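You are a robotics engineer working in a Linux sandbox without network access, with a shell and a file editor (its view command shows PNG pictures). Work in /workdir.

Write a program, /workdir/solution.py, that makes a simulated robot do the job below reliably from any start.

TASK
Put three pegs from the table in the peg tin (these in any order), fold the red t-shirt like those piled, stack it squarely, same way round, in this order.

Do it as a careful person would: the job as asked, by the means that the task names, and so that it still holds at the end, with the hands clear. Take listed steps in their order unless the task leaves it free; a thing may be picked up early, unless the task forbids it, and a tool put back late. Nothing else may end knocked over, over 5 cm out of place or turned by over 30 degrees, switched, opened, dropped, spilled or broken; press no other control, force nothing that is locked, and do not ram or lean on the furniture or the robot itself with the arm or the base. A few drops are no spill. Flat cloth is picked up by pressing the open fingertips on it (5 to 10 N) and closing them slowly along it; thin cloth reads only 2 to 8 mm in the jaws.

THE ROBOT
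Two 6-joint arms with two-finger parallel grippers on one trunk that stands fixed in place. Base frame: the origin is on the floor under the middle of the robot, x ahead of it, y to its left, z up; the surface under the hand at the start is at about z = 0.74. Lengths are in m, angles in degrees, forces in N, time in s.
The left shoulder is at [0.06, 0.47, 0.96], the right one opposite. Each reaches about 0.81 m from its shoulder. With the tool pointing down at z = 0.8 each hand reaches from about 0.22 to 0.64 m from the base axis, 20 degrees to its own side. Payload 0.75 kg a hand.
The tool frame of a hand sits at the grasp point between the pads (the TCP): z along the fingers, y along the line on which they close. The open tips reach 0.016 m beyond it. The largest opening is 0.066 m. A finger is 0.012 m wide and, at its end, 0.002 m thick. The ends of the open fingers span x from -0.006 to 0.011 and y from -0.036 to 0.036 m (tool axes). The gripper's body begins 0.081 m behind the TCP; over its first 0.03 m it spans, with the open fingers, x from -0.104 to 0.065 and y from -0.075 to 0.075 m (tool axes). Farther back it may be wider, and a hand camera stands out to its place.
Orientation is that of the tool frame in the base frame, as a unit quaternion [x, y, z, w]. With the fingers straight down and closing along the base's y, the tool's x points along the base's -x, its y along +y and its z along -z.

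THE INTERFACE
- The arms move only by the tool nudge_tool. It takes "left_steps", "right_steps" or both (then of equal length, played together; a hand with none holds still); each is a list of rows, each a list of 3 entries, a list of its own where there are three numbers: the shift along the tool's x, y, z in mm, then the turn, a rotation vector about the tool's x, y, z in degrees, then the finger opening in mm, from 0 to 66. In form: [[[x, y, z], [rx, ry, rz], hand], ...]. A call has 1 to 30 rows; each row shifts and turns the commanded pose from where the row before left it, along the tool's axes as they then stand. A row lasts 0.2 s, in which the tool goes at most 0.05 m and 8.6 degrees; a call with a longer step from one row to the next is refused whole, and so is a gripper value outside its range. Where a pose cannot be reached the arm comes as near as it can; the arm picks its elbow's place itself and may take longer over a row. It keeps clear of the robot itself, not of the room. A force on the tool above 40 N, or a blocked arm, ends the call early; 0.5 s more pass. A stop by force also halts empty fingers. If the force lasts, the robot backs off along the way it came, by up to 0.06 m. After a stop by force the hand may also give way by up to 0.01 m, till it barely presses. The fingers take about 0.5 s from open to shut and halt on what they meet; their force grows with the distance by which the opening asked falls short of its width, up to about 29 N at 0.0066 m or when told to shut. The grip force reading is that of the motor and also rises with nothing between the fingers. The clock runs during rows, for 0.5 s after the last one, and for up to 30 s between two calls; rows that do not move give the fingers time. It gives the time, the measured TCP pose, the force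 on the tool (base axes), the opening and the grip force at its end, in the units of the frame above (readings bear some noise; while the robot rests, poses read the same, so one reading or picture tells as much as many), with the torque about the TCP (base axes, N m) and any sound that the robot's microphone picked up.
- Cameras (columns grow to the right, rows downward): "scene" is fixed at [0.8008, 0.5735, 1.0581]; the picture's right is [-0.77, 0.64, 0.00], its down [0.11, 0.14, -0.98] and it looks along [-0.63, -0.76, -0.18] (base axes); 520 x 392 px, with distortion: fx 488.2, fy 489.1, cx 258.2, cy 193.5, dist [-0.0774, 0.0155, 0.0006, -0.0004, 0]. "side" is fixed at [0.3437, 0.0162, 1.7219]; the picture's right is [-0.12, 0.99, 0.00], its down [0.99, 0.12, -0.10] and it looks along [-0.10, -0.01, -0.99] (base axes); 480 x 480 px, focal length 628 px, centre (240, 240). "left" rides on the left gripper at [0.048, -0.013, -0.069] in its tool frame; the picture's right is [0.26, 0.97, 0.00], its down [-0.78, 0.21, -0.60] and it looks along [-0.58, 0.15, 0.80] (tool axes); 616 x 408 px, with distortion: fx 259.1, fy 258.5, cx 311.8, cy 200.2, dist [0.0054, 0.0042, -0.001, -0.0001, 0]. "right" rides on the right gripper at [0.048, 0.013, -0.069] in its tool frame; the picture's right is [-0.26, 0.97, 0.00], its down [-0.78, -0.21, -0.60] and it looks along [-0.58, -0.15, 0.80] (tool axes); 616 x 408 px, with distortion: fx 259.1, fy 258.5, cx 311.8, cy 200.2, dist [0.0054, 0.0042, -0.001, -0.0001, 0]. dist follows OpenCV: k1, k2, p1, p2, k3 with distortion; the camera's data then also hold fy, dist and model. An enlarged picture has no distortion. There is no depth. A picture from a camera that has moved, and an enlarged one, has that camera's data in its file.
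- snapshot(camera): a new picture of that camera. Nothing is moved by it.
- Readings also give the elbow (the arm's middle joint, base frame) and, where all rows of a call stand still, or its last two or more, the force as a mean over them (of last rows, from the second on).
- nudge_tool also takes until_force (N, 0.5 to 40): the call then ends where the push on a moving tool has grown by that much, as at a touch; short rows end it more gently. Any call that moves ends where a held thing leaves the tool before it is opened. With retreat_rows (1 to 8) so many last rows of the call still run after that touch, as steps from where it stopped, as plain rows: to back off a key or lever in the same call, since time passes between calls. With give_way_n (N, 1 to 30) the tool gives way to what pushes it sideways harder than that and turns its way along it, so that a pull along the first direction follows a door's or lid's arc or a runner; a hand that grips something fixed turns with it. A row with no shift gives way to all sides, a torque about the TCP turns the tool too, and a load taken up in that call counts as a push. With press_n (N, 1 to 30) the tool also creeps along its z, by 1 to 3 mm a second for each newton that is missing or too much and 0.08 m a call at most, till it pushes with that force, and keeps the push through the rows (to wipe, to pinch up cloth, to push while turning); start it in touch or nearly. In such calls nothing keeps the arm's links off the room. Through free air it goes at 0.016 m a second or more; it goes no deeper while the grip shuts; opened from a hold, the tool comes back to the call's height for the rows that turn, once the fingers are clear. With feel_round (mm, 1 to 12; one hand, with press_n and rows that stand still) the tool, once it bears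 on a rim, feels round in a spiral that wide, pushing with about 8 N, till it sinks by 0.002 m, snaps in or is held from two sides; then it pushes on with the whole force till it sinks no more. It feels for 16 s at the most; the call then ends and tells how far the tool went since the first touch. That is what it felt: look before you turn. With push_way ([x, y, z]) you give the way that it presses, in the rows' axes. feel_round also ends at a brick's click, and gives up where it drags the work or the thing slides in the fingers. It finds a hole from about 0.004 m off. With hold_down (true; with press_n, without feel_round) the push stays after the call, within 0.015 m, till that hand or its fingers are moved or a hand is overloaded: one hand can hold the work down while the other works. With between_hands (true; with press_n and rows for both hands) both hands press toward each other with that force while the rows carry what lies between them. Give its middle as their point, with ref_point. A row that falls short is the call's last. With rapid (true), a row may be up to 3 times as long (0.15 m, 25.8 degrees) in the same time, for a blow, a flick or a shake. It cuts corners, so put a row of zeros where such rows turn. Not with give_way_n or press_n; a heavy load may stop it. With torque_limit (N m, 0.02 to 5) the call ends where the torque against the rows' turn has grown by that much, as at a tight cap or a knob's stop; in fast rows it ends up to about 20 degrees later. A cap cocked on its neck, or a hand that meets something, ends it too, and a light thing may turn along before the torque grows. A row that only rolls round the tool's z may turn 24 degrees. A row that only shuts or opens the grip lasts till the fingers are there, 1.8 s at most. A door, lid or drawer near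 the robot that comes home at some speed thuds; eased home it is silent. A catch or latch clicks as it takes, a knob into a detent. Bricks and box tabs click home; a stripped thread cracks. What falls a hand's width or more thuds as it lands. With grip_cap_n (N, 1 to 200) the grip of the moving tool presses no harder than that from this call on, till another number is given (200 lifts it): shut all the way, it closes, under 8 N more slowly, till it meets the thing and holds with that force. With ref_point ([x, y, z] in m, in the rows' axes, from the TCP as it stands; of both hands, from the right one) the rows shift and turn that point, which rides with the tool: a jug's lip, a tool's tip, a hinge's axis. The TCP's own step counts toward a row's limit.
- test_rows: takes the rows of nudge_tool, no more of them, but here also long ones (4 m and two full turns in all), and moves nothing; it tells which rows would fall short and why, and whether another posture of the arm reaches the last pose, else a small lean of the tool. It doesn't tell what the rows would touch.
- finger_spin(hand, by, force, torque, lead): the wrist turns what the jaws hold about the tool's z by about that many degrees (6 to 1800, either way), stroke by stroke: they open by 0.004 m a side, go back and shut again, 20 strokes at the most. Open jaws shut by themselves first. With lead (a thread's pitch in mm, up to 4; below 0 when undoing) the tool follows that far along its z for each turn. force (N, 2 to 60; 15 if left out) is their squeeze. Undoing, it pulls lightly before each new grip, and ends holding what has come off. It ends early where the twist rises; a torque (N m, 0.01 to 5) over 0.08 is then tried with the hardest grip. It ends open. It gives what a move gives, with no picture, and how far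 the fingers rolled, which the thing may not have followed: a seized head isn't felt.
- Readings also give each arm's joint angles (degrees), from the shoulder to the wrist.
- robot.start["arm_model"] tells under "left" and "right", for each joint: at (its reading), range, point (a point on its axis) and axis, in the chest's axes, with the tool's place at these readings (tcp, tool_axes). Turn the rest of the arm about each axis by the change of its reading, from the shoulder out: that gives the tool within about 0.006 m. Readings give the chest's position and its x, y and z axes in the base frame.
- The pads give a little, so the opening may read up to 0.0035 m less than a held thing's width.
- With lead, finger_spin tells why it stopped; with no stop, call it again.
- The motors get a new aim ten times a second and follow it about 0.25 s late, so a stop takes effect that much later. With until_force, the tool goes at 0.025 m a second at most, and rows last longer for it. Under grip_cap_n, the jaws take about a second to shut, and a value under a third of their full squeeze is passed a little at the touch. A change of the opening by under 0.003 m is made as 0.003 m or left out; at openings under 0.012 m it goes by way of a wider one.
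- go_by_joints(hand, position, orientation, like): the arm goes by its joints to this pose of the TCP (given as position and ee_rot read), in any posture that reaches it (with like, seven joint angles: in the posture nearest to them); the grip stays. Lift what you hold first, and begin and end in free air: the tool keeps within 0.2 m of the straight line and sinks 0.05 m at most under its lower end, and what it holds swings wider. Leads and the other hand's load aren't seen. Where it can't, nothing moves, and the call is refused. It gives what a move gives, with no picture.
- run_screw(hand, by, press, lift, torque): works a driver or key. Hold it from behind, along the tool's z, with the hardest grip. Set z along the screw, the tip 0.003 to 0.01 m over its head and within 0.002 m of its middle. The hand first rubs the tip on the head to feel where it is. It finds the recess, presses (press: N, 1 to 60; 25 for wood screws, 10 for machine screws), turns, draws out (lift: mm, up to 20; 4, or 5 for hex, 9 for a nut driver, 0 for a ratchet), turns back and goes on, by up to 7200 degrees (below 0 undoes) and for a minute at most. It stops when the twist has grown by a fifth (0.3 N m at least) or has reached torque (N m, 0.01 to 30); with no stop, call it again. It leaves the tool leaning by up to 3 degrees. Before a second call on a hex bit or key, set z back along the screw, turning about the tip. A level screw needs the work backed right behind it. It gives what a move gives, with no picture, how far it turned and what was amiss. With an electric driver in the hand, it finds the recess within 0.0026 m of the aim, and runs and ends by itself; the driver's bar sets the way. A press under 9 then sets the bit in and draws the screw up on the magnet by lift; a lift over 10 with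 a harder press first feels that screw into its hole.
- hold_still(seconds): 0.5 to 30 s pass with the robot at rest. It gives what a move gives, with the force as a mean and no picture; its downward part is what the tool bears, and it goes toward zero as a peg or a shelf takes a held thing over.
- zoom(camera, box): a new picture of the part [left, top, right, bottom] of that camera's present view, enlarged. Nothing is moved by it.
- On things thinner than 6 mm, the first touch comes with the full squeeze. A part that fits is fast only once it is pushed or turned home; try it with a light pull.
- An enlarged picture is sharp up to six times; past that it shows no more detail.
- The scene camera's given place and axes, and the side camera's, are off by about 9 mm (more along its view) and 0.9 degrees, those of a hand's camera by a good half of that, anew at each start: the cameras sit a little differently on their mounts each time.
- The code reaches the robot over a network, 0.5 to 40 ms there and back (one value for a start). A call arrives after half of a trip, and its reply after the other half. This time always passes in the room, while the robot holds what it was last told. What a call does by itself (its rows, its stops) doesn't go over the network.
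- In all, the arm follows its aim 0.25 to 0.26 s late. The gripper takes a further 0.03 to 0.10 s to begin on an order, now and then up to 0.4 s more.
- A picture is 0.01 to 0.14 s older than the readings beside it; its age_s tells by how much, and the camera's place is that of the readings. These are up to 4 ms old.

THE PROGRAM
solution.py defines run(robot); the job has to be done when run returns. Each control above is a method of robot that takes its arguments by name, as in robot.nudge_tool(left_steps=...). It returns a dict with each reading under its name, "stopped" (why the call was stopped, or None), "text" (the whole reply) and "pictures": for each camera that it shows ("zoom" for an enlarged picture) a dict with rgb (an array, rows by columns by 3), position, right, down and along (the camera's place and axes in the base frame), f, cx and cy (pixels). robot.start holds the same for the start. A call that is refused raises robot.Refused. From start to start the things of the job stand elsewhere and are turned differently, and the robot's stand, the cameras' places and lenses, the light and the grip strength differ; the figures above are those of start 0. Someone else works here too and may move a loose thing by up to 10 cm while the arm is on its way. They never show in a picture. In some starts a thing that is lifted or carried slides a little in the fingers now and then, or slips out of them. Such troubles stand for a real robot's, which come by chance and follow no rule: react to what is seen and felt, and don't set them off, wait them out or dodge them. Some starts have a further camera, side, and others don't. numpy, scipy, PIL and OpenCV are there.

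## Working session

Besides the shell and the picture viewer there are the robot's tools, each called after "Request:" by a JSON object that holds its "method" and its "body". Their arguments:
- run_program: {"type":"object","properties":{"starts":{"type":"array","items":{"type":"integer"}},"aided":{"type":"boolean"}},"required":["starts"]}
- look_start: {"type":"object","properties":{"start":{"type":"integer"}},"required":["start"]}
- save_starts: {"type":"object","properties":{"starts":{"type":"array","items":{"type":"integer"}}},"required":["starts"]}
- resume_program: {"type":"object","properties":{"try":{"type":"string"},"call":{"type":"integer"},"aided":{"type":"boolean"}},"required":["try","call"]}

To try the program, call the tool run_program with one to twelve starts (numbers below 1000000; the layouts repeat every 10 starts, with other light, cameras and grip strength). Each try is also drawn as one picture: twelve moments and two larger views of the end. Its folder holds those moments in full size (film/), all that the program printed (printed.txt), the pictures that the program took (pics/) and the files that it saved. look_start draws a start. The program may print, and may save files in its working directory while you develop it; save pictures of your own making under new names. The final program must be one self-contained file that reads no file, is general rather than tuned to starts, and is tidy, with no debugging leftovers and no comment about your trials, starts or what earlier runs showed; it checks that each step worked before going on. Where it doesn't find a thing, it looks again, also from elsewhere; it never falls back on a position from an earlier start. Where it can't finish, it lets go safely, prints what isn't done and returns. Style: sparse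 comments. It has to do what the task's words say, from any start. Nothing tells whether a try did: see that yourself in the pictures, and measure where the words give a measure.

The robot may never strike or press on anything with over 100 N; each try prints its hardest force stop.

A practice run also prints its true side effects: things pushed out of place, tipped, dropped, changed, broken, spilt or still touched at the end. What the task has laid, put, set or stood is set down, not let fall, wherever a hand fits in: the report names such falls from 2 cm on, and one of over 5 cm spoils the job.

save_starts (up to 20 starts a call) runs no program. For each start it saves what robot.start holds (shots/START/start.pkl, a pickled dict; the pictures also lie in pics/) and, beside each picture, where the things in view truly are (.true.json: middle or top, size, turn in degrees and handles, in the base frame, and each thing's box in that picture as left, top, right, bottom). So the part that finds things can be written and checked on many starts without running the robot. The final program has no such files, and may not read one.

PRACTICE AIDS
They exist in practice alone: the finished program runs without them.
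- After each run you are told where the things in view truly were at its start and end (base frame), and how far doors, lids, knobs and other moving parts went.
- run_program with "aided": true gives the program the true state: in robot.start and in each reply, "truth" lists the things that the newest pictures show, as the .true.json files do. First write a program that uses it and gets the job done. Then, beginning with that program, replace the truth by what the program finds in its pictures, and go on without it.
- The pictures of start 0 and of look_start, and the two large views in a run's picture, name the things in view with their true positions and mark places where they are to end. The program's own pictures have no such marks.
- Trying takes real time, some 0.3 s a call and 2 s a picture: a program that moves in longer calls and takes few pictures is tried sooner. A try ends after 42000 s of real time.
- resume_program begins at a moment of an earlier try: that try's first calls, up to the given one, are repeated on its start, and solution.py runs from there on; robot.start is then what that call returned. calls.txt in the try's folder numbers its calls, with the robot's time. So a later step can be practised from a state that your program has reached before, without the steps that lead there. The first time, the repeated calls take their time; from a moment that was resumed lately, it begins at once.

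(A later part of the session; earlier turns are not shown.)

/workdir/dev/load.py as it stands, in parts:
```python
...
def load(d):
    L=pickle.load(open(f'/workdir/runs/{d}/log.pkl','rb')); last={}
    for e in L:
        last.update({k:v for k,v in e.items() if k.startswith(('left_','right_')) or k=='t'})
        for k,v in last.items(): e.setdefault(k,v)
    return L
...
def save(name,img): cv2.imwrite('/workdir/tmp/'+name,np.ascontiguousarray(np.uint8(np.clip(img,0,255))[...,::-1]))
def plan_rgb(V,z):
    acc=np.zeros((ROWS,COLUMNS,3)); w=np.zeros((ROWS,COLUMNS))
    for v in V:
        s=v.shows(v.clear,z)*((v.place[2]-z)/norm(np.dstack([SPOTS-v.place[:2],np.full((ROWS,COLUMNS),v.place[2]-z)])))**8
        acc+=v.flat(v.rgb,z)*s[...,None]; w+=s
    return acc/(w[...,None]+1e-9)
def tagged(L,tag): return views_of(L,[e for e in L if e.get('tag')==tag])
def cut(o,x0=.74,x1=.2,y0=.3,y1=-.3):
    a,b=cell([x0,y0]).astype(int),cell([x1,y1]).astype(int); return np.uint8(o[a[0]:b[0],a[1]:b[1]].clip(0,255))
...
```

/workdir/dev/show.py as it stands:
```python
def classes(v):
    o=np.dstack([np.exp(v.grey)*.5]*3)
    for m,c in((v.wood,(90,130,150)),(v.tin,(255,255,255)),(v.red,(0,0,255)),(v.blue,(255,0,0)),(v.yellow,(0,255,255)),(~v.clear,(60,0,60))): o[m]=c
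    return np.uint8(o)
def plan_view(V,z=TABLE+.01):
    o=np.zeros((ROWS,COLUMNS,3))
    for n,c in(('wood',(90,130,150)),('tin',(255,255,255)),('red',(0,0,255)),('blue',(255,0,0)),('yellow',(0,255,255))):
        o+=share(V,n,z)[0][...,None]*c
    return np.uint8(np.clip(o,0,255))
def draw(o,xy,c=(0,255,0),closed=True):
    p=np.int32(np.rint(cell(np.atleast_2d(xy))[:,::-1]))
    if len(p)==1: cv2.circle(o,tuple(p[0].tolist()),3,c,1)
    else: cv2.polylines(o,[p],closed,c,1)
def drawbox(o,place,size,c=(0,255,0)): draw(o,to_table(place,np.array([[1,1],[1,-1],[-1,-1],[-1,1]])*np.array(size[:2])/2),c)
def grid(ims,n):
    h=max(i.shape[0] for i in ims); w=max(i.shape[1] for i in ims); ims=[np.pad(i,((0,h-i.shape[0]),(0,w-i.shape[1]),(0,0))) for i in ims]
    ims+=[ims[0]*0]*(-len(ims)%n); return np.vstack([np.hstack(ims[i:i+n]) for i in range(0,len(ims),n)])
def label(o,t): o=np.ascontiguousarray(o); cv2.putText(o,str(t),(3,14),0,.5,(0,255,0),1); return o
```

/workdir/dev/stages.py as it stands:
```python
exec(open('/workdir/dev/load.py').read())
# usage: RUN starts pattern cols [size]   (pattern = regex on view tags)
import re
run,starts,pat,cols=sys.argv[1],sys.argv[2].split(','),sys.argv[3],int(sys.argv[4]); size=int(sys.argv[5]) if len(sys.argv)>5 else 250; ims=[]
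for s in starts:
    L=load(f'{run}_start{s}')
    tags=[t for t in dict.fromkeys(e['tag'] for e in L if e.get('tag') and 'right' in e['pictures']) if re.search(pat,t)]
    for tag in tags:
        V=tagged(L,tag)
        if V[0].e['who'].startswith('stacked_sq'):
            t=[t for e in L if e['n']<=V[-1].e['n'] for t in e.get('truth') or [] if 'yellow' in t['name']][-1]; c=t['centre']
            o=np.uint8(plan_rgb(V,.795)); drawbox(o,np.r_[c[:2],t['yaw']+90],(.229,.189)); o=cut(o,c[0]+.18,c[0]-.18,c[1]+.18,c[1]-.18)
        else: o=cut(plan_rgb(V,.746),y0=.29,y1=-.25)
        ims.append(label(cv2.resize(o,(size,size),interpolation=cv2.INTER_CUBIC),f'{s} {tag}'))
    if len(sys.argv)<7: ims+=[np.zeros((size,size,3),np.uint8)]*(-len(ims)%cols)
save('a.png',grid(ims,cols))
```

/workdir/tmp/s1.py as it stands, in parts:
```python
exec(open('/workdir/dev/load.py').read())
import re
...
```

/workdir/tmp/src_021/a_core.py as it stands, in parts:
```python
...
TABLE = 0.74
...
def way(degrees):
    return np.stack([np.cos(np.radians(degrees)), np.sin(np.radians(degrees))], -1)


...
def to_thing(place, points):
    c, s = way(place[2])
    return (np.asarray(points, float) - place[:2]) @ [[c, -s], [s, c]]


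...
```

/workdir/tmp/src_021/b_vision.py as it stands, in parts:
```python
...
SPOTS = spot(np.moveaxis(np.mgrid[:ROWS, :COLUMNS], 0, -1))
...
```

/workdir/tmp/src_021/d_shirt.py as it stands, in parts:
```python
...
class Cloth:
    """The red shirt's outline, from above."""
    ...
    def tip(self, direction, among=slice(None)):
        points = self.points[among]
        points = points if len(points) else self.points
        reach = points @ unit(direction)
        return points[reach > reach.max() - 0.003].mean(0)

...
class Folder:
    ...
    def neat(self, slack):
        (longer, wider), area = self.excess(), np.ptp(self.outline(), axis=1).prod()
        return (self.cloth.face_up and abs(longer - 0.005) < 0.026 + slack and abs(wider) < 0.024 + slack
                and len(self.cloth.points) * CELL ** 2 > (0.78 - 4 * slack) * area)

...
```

View /workdir/tmp/a.png

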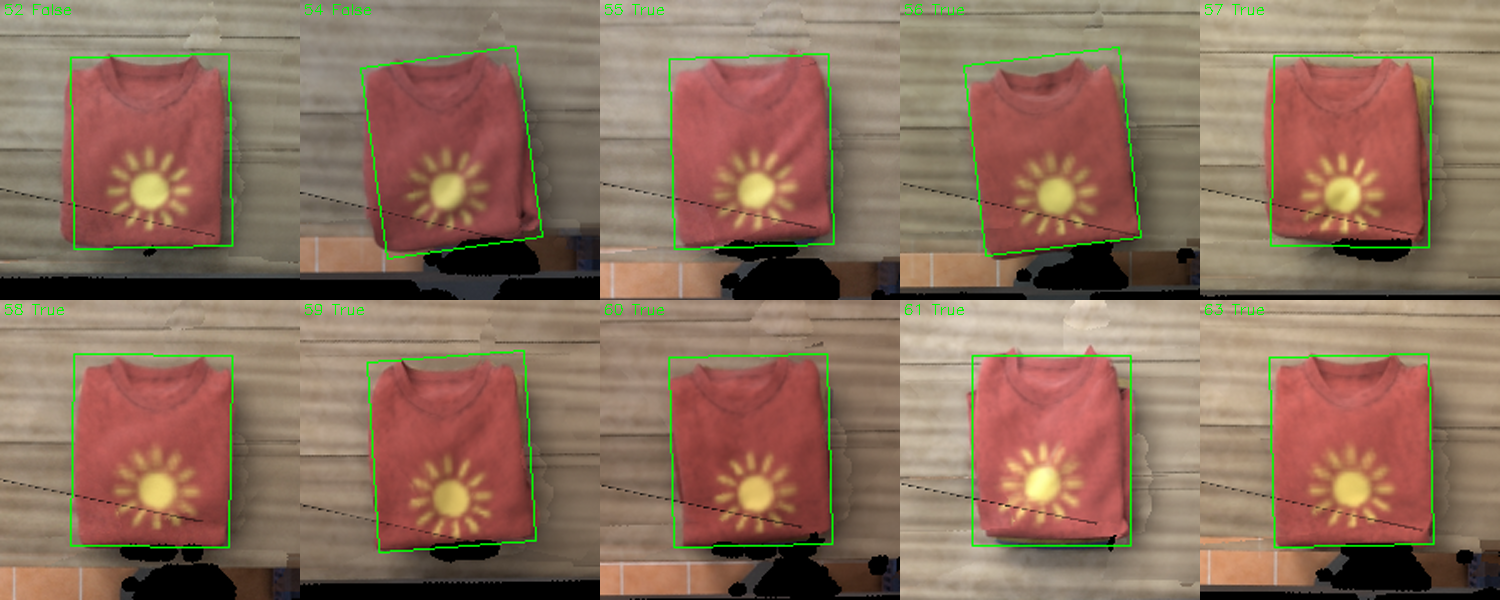

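```bash
cd /workdir && python dev/stages.py 021 53 'spread|swap|shake|open_heap' 8 230 x; grep -E "^LOCATE|^TAKE|FAILED|^SEE" runs/021_start53/log.txt | cut -c1-250 | head -70; cat runs/021_start53/printed.txt
```

```text
SEE 1.spread  place None pile [0.416, -0.395, -4.498]
LOCATE [0.458, 0.387, 45.074] misfit 0.814 sleeves -0.156 up False
SEE 2.open_heap  place [0.458, 0.387, 45.074] pile [0.416, -0.395, -4.498]
TAKE open_heap<spread<work<<module> ({left:([0.37, 0.284] [0.523, -0.852]), right:([0.356, 0.1] [0.572, 0.82])} 0.025 0.045 40 {left:-4.351, right:-4.351} 0.06) -> {left:[0.382, 0.267, 0.74, 15.649, 0.0, 0.0], right:[0.371, 0.118, 0.744, 15.649, 27.2
SEE 3.swap_hands  place [0.458, 0.387, 45.074] pile [0.416, -0.395, -4.498]
TAKE swap_hands<open_heap<spread<work ({left:([0.5, -0.06] [-0.574, 0.819]), right:([0.264, -0.018] [0.574, 0.819])} 0.022 0.036 40 {left:-115, right:-35}) -> {left:[0.49, -0.042, 0.744, -85.0, 2.615, -29.886], right:[0.274, -0.002, 0.74, -45.0, 0.0,
SEE 4.spread  place [0.458, 0.387, 45.074] pile [0.416, -0.395, -4.498]
LOCATE [0.276, -0.016, -174.418] misfit 0.091 sleeves 0.043 up False
TAKE spread_by_shoulders<spread<work<<module> ({left:([0.314, 0.128] [0.969, -0.249]), right:([0.331, -0.151] [0.902, 0.432])} 0.018 0.032 40) -> {left:[0.328, 0.125, 0.74, -104.418, 0.0, 0.0], right:[0.344, -0.145, 0.74, 115.582, 0.0, 0.0]}
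SEE 5.spread  place [0.276, -0.016, -174.418] pile [0.416, -0.395, -4.498]
LOCATE [0.233, -0.002, -175.221] misfit 0.007 sleeves 0.045 up False
TAKE fold_side<fold<work<<module> ({left:([0.346, 0.229] [0.083, -0.997])} 0.017 0.032 10) -> {left:[0.347, 0.215, 0.74, 4.779, 0.0, 0.0]}
SEE 6.fold_side  place [0.233, -0.002, -175.221] pile [0.416, -0.395, -4.498]
TAKE fold_side<fold<work<<module> ({left:([0.601, 0.149] [0.083, -0.997])} 0.017 0.032 10) -> {left:[0.602, 0.135, 0.743, 4.779, 17.937, 1.5]}
SEE 7.fold_side  place [0.233, -0.002, -175.221] pile [0.416, -0.395, -4.498]
TAKE fold_side<fold<work<<module> ({right:([0.425, -0.186] [-0.083, 0.997])} 0.017 0.032 10) -> {right:[0.423, -0.172, 0.74, 4.779, 0.0, 0.0]}
SEE 8.fold_side  place [0.233, -0.002, -175.221] pile [0.416, -0.395, -4.498]
TAKE fold_side<fold<work<<module> ({right:([0.611, -0.115] [-0.083, 0.997])} 0.017 0.032 10) -> {right:[0.61, -0.101, 0.744, 4.779, 26.906, 2.249]}
SEE 9.fold_side  place [0.233, -0.002, -175.221] pile [0.416, -0.395, -4.498]
TAKE take_end<fold_over<fold<work ({left:([0.257, 0.083] [0.889, -0.457]), right:([0.272, -0.093] [0.801, 0.599])} 0.027 0.039 20 {left:-117.221, right:-53.221} 0.06 0.002) -> {left:[0.278, 0.072, 0.74, -117.221, 0.0, 0.0], right:[0.29, -0.08, 0.743,
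SEE 10.see_packet  place [0.233, -0.002, -175.221] pile [0.416, -0.395, -4.498]
SEE 11.spread  place [0.612, 0.005, 177.563] pile [0.416, -0.395, -4.498]
LOCATE [0.665, -0.087, -57.571] misfit 0.594 sleeves -0.036 up True
TAKE shake_out<spread<work<<module> ({left:([0.515, 0.136] [0.685, -0.728]), right:([0.548, -0.122] [0.595, 0.804])} 0.02 0.038 30 {left:55, right:-55} 0.05) -> {left:[0.526, 0.124, 0.74, 55.0, 0.0, 0.0], right:[0.557, -0.108, 0.74, -55.0, 7.372, 5.1
SEE 12.spread  place [0.665, -0.087, -57.571] pile [0.416, -0.395, -4.498]
LOCATE [0.738, 0.102, 34.997] misfit 0.584 sleeves 0.014 up False
TAKE shake_out<spread<work<<module> ({left:([0.499, 0.164] [0.732, -0.681]), right:([0.439, 0.039] [0.82, 0.572])} 0.02 0.038 30 {left:47, right:-47} 0.05) -> {left:[0.511, 0.153, 0.741, 47.0, -6.138, -6.582], right:[0.452, 0.05, 0.743, -77.0, 4.72, 
SEE 13.spread  place [0.738, 0.102, 34.997] pile [0.416, -0.395, -4.498]
LOCATE [0.449, -0.092, -88.762] misfit 0.594 sleeves -0.014 up False
TAKE shake_out<spread<work<<module> ({left:([0.341, 0.125] [0.624, -0.782]), right:([0.317, -0.058] [0.679, 0.734])} 0.02 0.038 30 {left:39, right:-39} 0.05) -> {left:[0.351, 0.112, 0.741, 49.0, -5.905, -6.792], right:[0.327, -0.046, 0.74, -49.0, 0.0
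SEE 14.spread  place [0.449, -0.092, -88.762] pile [0.416, -0.395, -4.498]
LOCATE [0.473, -0.153, -105.85] misfit 0.365 sleeves 0.042 up True
TAKE shake_out<spread<work<<module> ({left:([0.338, 0.108] [0.622, -0.783]), right:([0.3, -0.043] [0.671, 0.742])} 0.02 0.038 30 {left:43, right:-43} 0.05) -> {left:[0.348, 0.095, 0.744, 43.0, -19.747, -18.414], right:[0.311, -0.029, 0.74, -73.0, 0.0
SEE 15.spread  place [0.473, -0.153, -105.85] pile [0.416, -0.395, -4.498]
LOCATE [0.334, 0.008, 169.164] misfit 0.443 sleeves -0.055 up False
TAKE shake_out<spread<work<<module> ({left:([0.367, 0.114] [0.668, -0.744]), right:([0.347, -0.078] [0.619, 0.786])} 0.02 0.038 30 {left:47, right:-47} 0.05) -> {left:[0.377, 0.101, 0.74, 57.0, 0.0, 0.0], right:[0.357, -0.065, 0.741, -47.0, -4.092, 4
SEE 16.spread  place [0.334, 0.008, 169.164] pile [0.416, -0.395, -4.498]
LOCATE [0.236, -0.146, 168.452] misfit 0.585 sleeves -0.13 up False
#324 pinch<take<shake_out<spread rows 6 t 431.1 real 5581 FAILED stopped in row 6 (right hand): the force on the tool passed its limit at 48 N (the readings are from after the stop); the commanded pose is now the measured one 
#325 pinch<take<shake_out<spread rows 6 t 432.6 real 5610 FAILED stopped in row 5 (right hand): the force on the tool passed its limit at 50 N (the readings are from after the stop); the commanded pose is now the measured one 
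#326 pinch<take<shake_out<spread rows 6 t 434.1 real 5640 FAILED stopped in row 5 (right hand): the force on the tool passed its limit at 54 N (the readings are from after the stop); the commanded pose is now the measured one 
TAKE shake_out<spread<work<<module> ({left:([0.303, -0.06] [0.314, -0.949]), right:([0.253, -0.175] [0.51, 0.86])} 0.02 0.038 30 {left:15, right:-15} 0.05) -> {left:[0.308, -0.076, 0.743, 15.0, -16.224, -27.582], right:[0.262, -0.161, 0.74, -15.0, 8.
#329 shake_out<spread<work<<module> rows 2 t 439.1 real 5730 FAILED stopped in row 2 (left hand): the held thing left the tool; the commanded pose is now the measured one 
SEE 17.spread  place [0.236, -0.146, 168.452] pile [0.416, -0.395, -4.498]
LOCATE [0.273, -0.079, 164.971] misfit 0.56 sleeves -0.105 up False
TAKE shake_out<spread<work<<module> ({left:([0.341, 0.009] [0.499, -0.867]), right:([0.291, -0.125] [0.616, 0.787])} 0.02 0.038 30 {left:31, right:-31} 0.05) -> {left:[0.348, -0.006, 0.744, 41.0, -20.377, -17.714], right:[0.3, -0.111, 0.743, -61.0, -
SEE 18.spread  place [0.273, -0.079, 164.971] pile [0.416, -0.395, -4.498]
LOCATE [0.486, -0.113, -127.968] misfit 0.47 sleeves 0.039 up True
TAKE shake_out<spread<work<<module> ({left:([0.41, 0.104] [0.788, -0.615]), right:([0.462, -0.087] [0.718, 0.697])} 0.02 0.038 30 {left:47, right:-47} 0.05) -> {left:[0.423, 0.094, 0.74, 47.0, 0.0, 0.0], right:[0.474, -0.076, 0.74, -37.0, 0.0, 0.0]}
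SEE 19.spread  place [0.486, -0.113, -127.968] pile [0.416, -0.395, -4.498]
LOCATE [0.525, -0.165, -89.399] misfit 0.542 sleeves -0.032 up False
TAKE shake_out<spread<work<<module> ({left:([0.414, 0.019] [0.601, -0.799]), right:([0.437, -0.149] [0.626, 0.78])} 0.02 0.038 30 {left:39, right:-39} 0.05) -> {left:[0.423, 0.006, 0.741, 49.0, -3.936, -4.528], right:[0.447, -0.135, 0.742, -49.0, -9.
SEE 20.spread  place [0.525, -0.165, -89.399] pile [0.416, -0.395, -4.498]
LOCATE [0.591, -0.171, -82.7] misfit 0.45 sleeves -0.015 up False
TAKE shake_out<spread<work<<module> ({left:([0.399, 0.085] [0.833, -0.554]), right:([0.478, -0.151] [0.83, 0.557])} 0.02 0.038 30 {left:55, right:-55} 0.05) -> {left:[0.412, 0.077, 0.74, 55.0, 0.0, 0.0], right:[0.491, -0.142, 0.74, -55.0, 0.0, 0.0]}
SEE 21.spread  place [0.591, -0.171, -82.7] pile [0.416, -0.395, -4.498]
LOCATE [0.285, -0.109, 160.108] misfit 0.58 sleeves -0.088 up False
TAKE shake_out<spread<work<<module> ({left:([0.41, -0.04] [0.46, -0.888]), right:([0.377, -0.212] [0.274, 0.962])} 0.02 0.038 30 {left:23, right:-23} 0.05) -> {left:[0.417, -0.055, 0.742, 43.0, -0.592, -16.96], right:[0.38, -0.196, 0.74, -43.0, 0.0, 
SEE 22.spread  place [0.285, -0.109, 160.108] pile [0.416, -0.395, -4.498]
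LOCATE [0.502, 0.144, 116.075] misfit 0.432 sleeves 0.023 up False
TAKE shake_out<spread<work<<module> ({left:([0.448, 0.117] [0.673, -0.74]), right:([0.372, -0.092] [0.684, 0.73])} 0.02 0.038 30 {left:39, right:-39} 0.05) -> {left:[0.459, 0.105, 0.74, 39.0, 0.0, 0.0], right:[0.383, -0.08, 0.74, -39.0, 0.0, 0.0]}
SEE 23.spread  place [0.502, 0.144, 116.075] pile [0.416, -0.395, -4.498]
LOCATE [0.597, 0.189, 76.155] misfit 0.466 sleeves -0.011 up True
TAKE shake_out<spread<work<<module> ({left:([0.527, 0.196] [0.535, -0.845]), right:([0.343, -0.051] [0.643, 0.766])} 0.02 0.038 30 {left:43, right:-43} 0.05) -> {left:[0.535, 0.182, 0.74, 43.0, 0.0, 0.0], right:[0.353, -0.039, 0.74, -43.0, 0.0, 0.0]}
SEE 24.spread  place [0.597, 0.189, 76.155] pile [0.416, -0.395, -4.498]
LOCATE [0.525, 0.124, 101.676] misfit 0.59 sleeves -0.02 up False
TAKE shake_out<spread<work<<module> ({left:([0.506, 0.127] [0.729, -0.684]), right:([0.432, -0.086] [0.794, 0.608])} 0.02 0.038 30 {left:47, right:-47} 0.05) -> {left:[0.517, 0.116, 0.74, 47.0, 0.0, 0.0], right:[0.446, -0.077, 0.74, -47.0, 0.0, 0.0]}
SEE 25.spread  place [0.525, 0.124, 101.676] pile [0.416, -0.395, -4.498]
LOCATE [0.405, 0.069, 176.166] misfit 0.364 sleeves -0.013 up False
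TAKE shake_out<spread<work<<module> ({left:([0.439, 0.169] [0.901, -0.433]), right:([0.463, -0.139] [0.459, 0.889])} 0.02 0.038 30 {left:39, right:-39} 0.05) -> {left:[0.455, 0.163, 0.74, 39.0, 0.0, 0.0], right:[0.47, -0.124, 0.74, -39.0, 0.0, 0.0]}
Stopped: the shirt couldn't be laid out flat.
Not done: shirt folded, shirt stacked, tin back in its place.
```

```bash
cd /workdir && python dev/stages.py 021 53 '.' 7 250 x; grep -n -A22 "SEE 9" runs/021_start53/log.txt | cut -c1-330; grep -n -A8 "SEE 10" runs/021_start53/log.txt | cut -c1-250
```

```text
303:SEE 9.fold_side  place [0.233, -0.002, -175.221] pile [0.416, -0.395, -4.498]
304-#198 take<take_end<fold_over<fold rows 16 t 248.4 real 2931  
305-     l [0.264, 0.079, 0.8] [-117.0, -0.0, -0.0] e [4.0, -1.0, 7.0] F [-0.1, -1.3, 3.1] w 38.1 
306-     r [0.278, -0.089, 0.803] [-53.0, -14.0, 19.0] e [6.0, 1.0, 8.0] F [0.1, -0.3, 2.0] w 38.9
307-#199 pinch<take<take_end<fold_over rows 5 t 250.0 real 2955  
308-     l [0.26, 0.08, 0.727] [-117.0, -0.0, -0.0] e [7.0, -6.0, 16.0] F [-2.1, 5.7, 19.2] w 37.5 
309-     r [0.272, -0.09, 0.73] [-53.0, -14.0, 19.0] e [9.0, 2.0, 12.0] F [-0.7, -2.7, 8.7] w 38.9
310-#200 pinch<take<take_end<fold_over rows 6 t 251.7 real 3015  
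311-     l [0.274, 0.073, 0.731] [-117.0, -0.0, -0.0] e [2.0, -8.0, 13.0] F [-2.0, 3.3, 13.8] w 4.3 
312-     r [0.284, -0.081, 0.734] [-53.0, -14.0, 19.0] e [4.0, 1.0, 8.0] F [-3.2, -3.3, 6.8] w 2.7
313-TAKE take_end<fold_over<fold<work ({left:([0.257, 0.083] [0.889, -0.457]), right:([0.272, -0.093] [0.801, 0.599])} 0.027 0.039 20 {left:-117.221, right:-53.221} 0.06 0.002) -> {left:[0.278, 0.072, 0.74, -117.221, 0.0, 0.0], right:[0.29, -0.08, 0.743, -53.221, -14.369, 19.223]}
314-#201 lay_over<fold_over<fold<work rows 22 t 256.7 real 3173  
315-     l [0.67, 0.114, 0.782] [-90.0, 24.0, -27.0] e [-7.0, -4.0, -2.0] F [-12.0, 5.1, 2.0] w 3.8 
316-     r [0.679, -0.05, 0.782] [-90.0, 45.0, 30.0] e [-5.0, 1.0, -1.0] F [-10.4, -8.1, 2.7] w 2.4
317-#202 put_down<lay_over<fold_over<fold rows 1 t 257.7 real 3205  
318-     l [0.677, 0.118, 0.776] [-90.0, 24.0, -27.0] e [-7.0, -5.0, -1.0] F [-13.4, 5.7, 3.5] w 3.8 
319-     r [0.684, -0.05, 0.775] [-90.0, 46.0, 31.0] e [-3.0, 2.0, -1.0] F [-10.4, -6.6, 4.3] w 2.4
320-#203 let_go<put_down<lay_over<fold_over rows 6 t 259.5 real 3250  
321-     l [0.703, 0.12, 0.861] [-90.0, 31.0, -31.0] e [-7.0, -3.0, -24.0] F [-1.1, 0.9, -2.8] w 22.7 
322-     r [0.71, -0.048, 0.86] [-90.0, 46.0, 31.0] e [-1.0, 3.0, -1.0] F [-11.8, -8.7, 2.0] w 21.6
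323-#204 see<see_packet<fold<work rows 15 t 263.1 real 3272  
324-     l [0.27, 0.146, 1.07] [-0.0, -8.0, 0.0] e [0.0, 1.0, -7.0] F [0.1, 0.7, -3.2] w 65.9 
325-     r [0.27, -0.134, 1.07] [0.0, -8.0, -0.0] e [3.0, 1.0, -5.0] F [1.3, 1.3, -0.9] w 65.9
332:SEE 10.see_packet  place [0.233, -0.002, -175.221] pile [0.416, -0.395, -4.498]
333-NEAT False [0.004, 0.079] fill 0.773 True
334-#213 look_at<seek_tin<park_tin<make_room rows 6 t 268.5 real 3293  
335-     l [0.439, 0.17, 1.04] [-68.0, 0.0, 0.0] e [-5.0, 1.0, 1.0] F [-7.5, 6.0, -3.8] w 65.9 
336-     r [0.52, -0.363, 1.02] [13.0, -10.0, -2.0] e [-0.0, 0.0, 0.0] F [-11.6, -3.6, -5.1] w 65.9
337-#216 see<spread<work<<module> rows 9 t 271.1 real 3303  
338-     l [0.27, 0.146, 1.07] [-0.0, -8.0, 0.0] e [3.0, -1.0, -2.0] F [5.3, -6.5, 3.0] w 65.9 
339-     r [0.27, -0.134, 1.07] [0.0, -8.0, -0.0] e [4.0, -3.0, -7.0] F [-1.1, -1.2, -3.5] w 65.9
340-#219 see<spread<work<<module> rows 4 t 272.6 real 3309  
```

View /workdir/tmp/a.png

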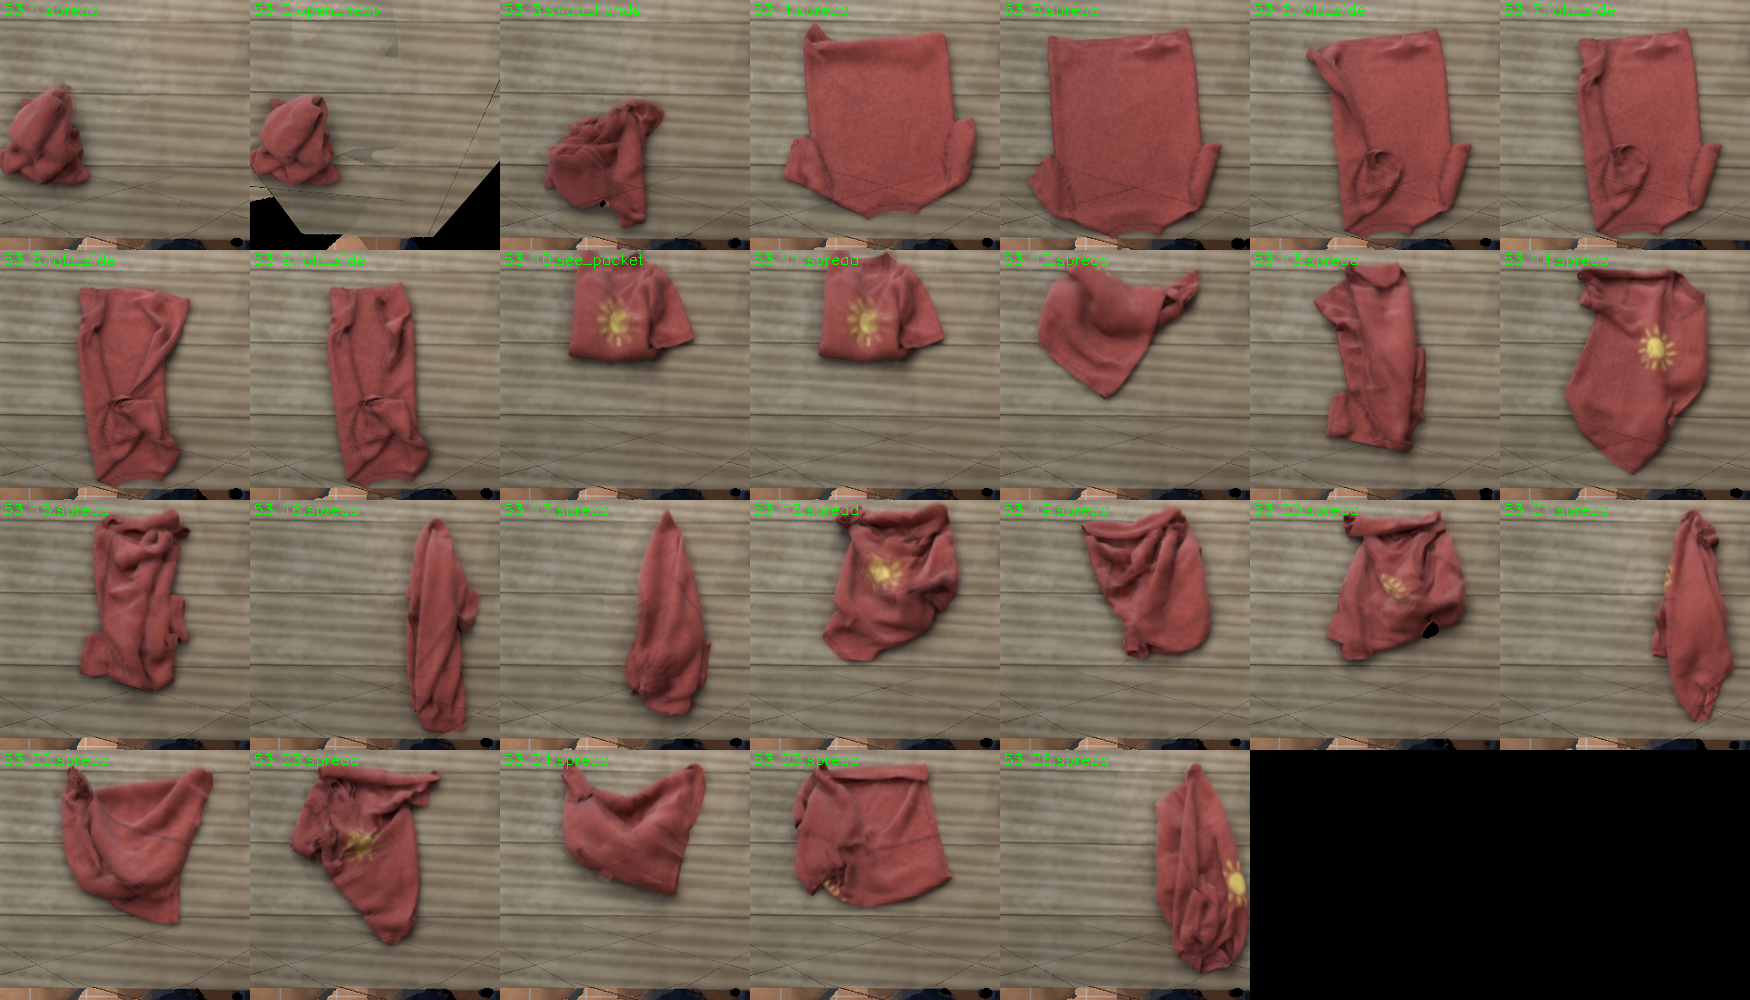

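```bash
cd /workdir; cat > tmp/f1.py <<'E'
import re,glob
for d in sorted(glob.glob('/workdir/runs/0[12]*_start*')):
    if int(d.split('/')[-1][:3])<17: continue
    try: T=open(d+'/log.txt').read().split('\n')
    except: continue
    for i,l in enumerate(T):
        if l.startswith('#') and ' lay_over<fold_over' in l:
            w0=[re.findall(r'w ([\d.]+)',x) for x in T[i-3:i-1]]; w1=[re.findall(r'w ([\d.]+)',x) for x in T[i+1:i+3]]
            tk=T[i-1]; neat=next((x for x in T[i:] if x.startswith('NEAT')),'')
            m=re.findall(r'\[([-\d.]+), ([-\d.]+), 0.74',tk)
            print(d[-11:],w0,w1,m,neat[:60], 'FAILED' in l)
E
python tmp/f1.py
```

```text
017_start28 [['5.7'], ['6.1']] [['3.0'], ['3.0']] [('0.278', '0.068'), ('0.282', '-0.061')]  False
017_start30 [['3.5'], ['5.7']] [['3.2'], ['3.0']] [('0.283', '0.059'), ('0.292', '-0.066')]  False
017_start31 [['2.6'], ['4.8']] [['2.4'], ['4.3']] [('0.265', '0.062'), ('0.272', '-0.081')]  False
017_start32 [['4.6'], ['4.2']] [['4.2'], ['3.8']] [('0.275', '0.066'), ('0.281', '-0.066')]  False
017_start33 [['3.7'], ['3.3']] [['3.0'], ['3.3']] [('0.275', '0.076'), ('0.277', '-0.056')]  False
017_start34 [['3.4'], ['4.5']] [['2.9'], ['4.0']] [('0.285', '0.085'), ('0.282', '-0.038')]  False
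017_start35 [['6.6'], ['4.2']] [['3.3'], ['3.7']] [('0.292', '0.072'), ('0.295', '-0.055')]  False
017_start38 [['3.5'], ['3.7']] [['3.2'], ['3.5']] [('0.276', '0.075'), ('0.283', '-0.063')]  False
017_start39 [['4.7'], ['5.1']] [['2.7'], ['3.1']] [('0.272', '0.069'), ('0.276', '-0.058')]  False
019_start40 [['4.7'], ['5.1']] [['2.3'], ['2.7']] [('0.278', '0.069'), ('0.283', '-0.074')] NEAT True [-0.001, -0.003] fill 0.896 True False
019_start41 [['4.1'], ['3.5']] [['4.1'], ['3.5']] [('0.277', '0.063'), ('0.281', '-0.063')] NEAT True [0.007, -0.011] fill 0.861 True False
019_start45 [['4.3'], []] [['2.9'], ['0.0']] [] NEAT True [-0.006, 0.018] fill 0.85 True True
019_start45 [['2.2'], ['3.4']] [['1.9'], ['2.6']] [('0.306', '0.11'), ('0.286', '-0.018')] NEAT True [-0.006, 0.018] fill 0.85 True False
019_start47 [['3.7'], ['4.1']] [['3.7'], ['3.9']] [('0.273', '0.072'), ('0.276', '-0.064')] NEAT True [-0.007, -0.014] fill 0.889 True False
019_start48 [['4.9'], ['5.7']] [['4.2'], ['3.6']] [('0.274', '0.074'), ('0.281', '-0.068')] NEAT True [0.001, -0.003] fill 0.894 True False
019_start50 [['4.3'], []] [['0.0'], ['4.0']] [] NEAT False [0.161, -0.008] fill 0.77 False True
021_start52 [['4.4'], ['4.2']] [['3.9'], ['3.9']] [('0.275', '0.085'), ('0.279', '-0.053')] NEAT True [-0.007, -0.011] fill 0.924 True False
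021_start53 [['4.3'], ['2.7']] [['3.8'], ['2.4']] [('0.278', '0.072'), ('0.29', '-0.08')] NEAT False [0.004, 0.079] fill 0.773 True False
021_start54 [['3.2'], ['5.3']] [['3.1'], ['3.1']] [('0.273', '0.083'), ('0.279', '-0.049')] NEAT True [0.006, 0.005] fill 0.867 True False
021_start55 [['4.8'], ['4.4']] [['4.1'], ['4.1']] [('0.274', '0.075'), ('0.279', '-0.062')] NEAT True [0.014, -0.011] fill 0.837 True False
021_start56 [['4.3'], ['3.8']] [['4.1'], ['3.5']] [('0.273', '0.071'), ('0.279', '-0.065')] NEAT True [-0.007, -0.004] fill 0.884 True False
021_start57 [['4.0'], ['4.2']] [['3.8'], ['3.6']] [('0.274', '0.072'), ('0.275', '-0.065')] NEAT True [0.007, -0.005] fill 0.829 True False
021_start58 [['4.3'], ['4.3']] [['4.1'], ['3.8']] [('0.274', '0.072'), ('0.279', '-0.063')] NEAT True [-0.004, -0.006] fill 0.924 True False
021_start59 [['2.9'], ['3.2']] [['2.5'], ['2.9']] [('0.263', '0.073'), ('0.264', '-0.063')] NEAT True [0.015, 0.002] fill 0.81 True False
021_start60 [['4.3'], ['5.1']] [['3.5'], ['4.7']] [('0.276', '0.069'), ('0.283', '-0.068')] NEAT True [0.004, -0.009] fill 0.877 True False
021_start61 [['5.1'], ['5.4']] [['3.1'], ['3.1']] [('0.28', '0.065'), ('0.285', '-0.064')] NEAT True [0.008, 0.004] fill 0.835 True False
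021_start62 [['3.4'], ['4.7']] [['3.1'], ['4.0']] [('0.276', '0.076'), ('0.28', '-0.065')] NEAT True [-0.004, 0.001] fill 0.901 True False
021_start62 [['3.4'], ['4.7']] [['3.1'], ['4.0']] [('0.277', '0.079'), ('0.271', '-0.063')] NEAT True [-0.003, -0.003] fill 0.875 True False
021_start63 [['4.7'], ['4.4']] [['2.9'], ['4.3']] [('0.281', '0.072'), ('0.282', '-0.067')] NEAT True [-0.005, -0.002] fill 0.92 True False
```

```bash
cd /workdir && cat > tmp/f2.py <<'E'
exec(open('/workdir/dev/load.py').read())
import re
ims=[]
for d in sys.argv[1].split(','):
    L=load(d); T=open(f'/workdir/runs/{d}/log.txt').read().split('\n')
    i=next((i for i,l in enumerate(T) if l.startswith('TAKE take_end<fold_over')),None)
    if i is None: continue
    tag=[l.split()[1] for l in T[:i] if l.startswith('SEE')][-1]
    o=np.uint8(np.clip(plan_rgb(tagged(L,tag),.748),0,255)); k=3
    x0,x1,y0,y1=.46,.2,.15,-.15
    im=cv2.resize(cut(o,x0,x1,y0,y1),None,fx=2,fy=2,interpolation=cv2.INTER_CUBIC)
    for x,y in re.findall(r'\[([-\d.]+), ([-\d.]+), 0.74',T[i]):
        cv2.circle(im,(int((y0-float(y))*1000),int((x0-float(x))*1000)),4,(0,255,0),1)
    w=[re.findall(r'w ([\d.]+)',x)[0] for x in T[i-2:i]]
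    ims.append(label(im,d[-2:]+' '+' '.join(w)))
ims+=[np.zeros_like(ims[0])]*(-len(ims)%6)
save('a.png',grid(ims,6))
E
python tmp/f2.py $(ls -d runs/021* runs/019* | sed 's/runs.//' | tr '\n' ',' | sed 's/,$//')
```

```text
(no output)
```

View /workdir/tmp/a.png

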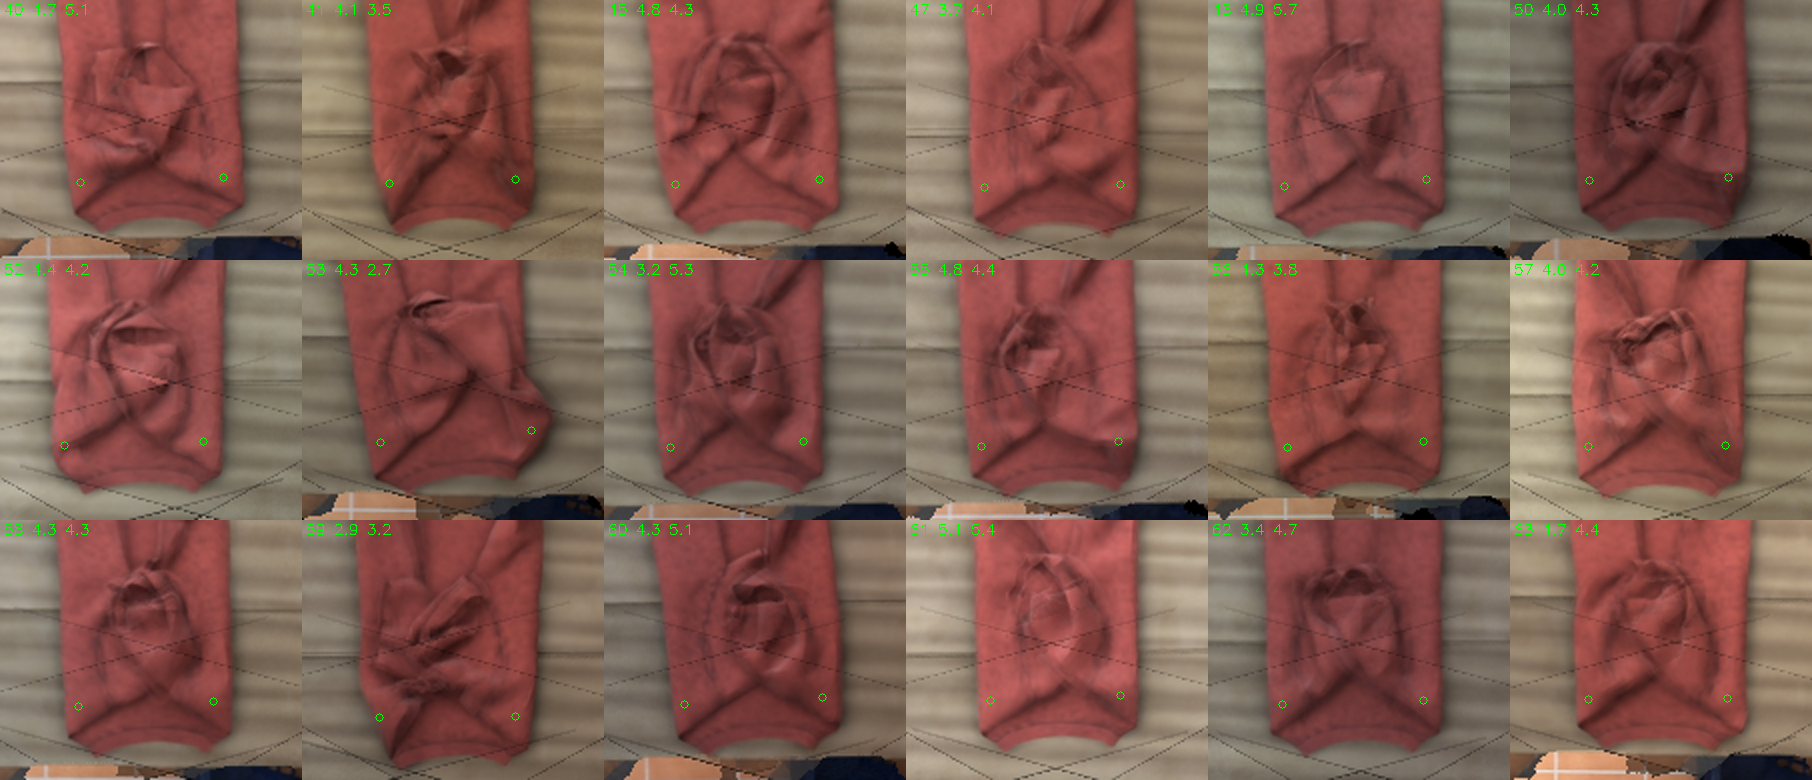

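```bash
cd /workdir && cat > tmp/f3.py <<'E'
exec(open('/workdir/dev/load.py').read())
import re
ims=[]
for d in sys.argv[1].split(','):
    L=load(d); T=open(f'/workdir/runs/{d}/log.txt').read().split('\n')
    i=next((i for i,l in enumerate(T) if l.startswith('TAKE fold_side')),None)
    if i is None: continue
    tag=[l.split()[1] for l in T[:i] if l.startswith('SEE')][-1]
    place=np.array(eval(re.findall(r'\[.*?\]',[l for l in T[:i] if l.startswith('LOCATE')][-1])[0]))
    V=tagged(L,tag); cl=Cloth(V,(SPOTS[...,0]>.2)&(abs(SPOTS[...,1])<.28),TABLE+.004,.55)
    o=np.uint8(np.clip(plan_rgb(V,.746),0,255))
    x0,x1,y0,y1=.5,.2,.26,-.26
    im=cv2.resize(cut(o,x0,x1,y0,y1),None,fx=1.4,fy=1.4,interpolation=cv2.INTER_CUBIC)
    u,v=to_thing(place,cl.points).T
    for side in (1,-1):
        along,out=way(place[2]),side*way(place[2]+90)
        for w,c in ((.2,(0,255,0)),(.5,(0,255,255))):
            x,y=cl.tip(out+w*along,u>-.23); cv2.circle(im,(int((y0-y)*700),int((x0-x)*700)),4+int(w*5),c,1)
    ims.append(label(im,d[-2:]))
ims+=[np.zeros_like(ims[0])]*(-len(ims)%5)
save('a.png',grid(ims,5))
E
python tmp/f3.py $(ls -d runs/021* runs/019* | sed 's/runs.//' | tr '\n' ',' | sed 's/,$//')
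```

```text
(no output)
```

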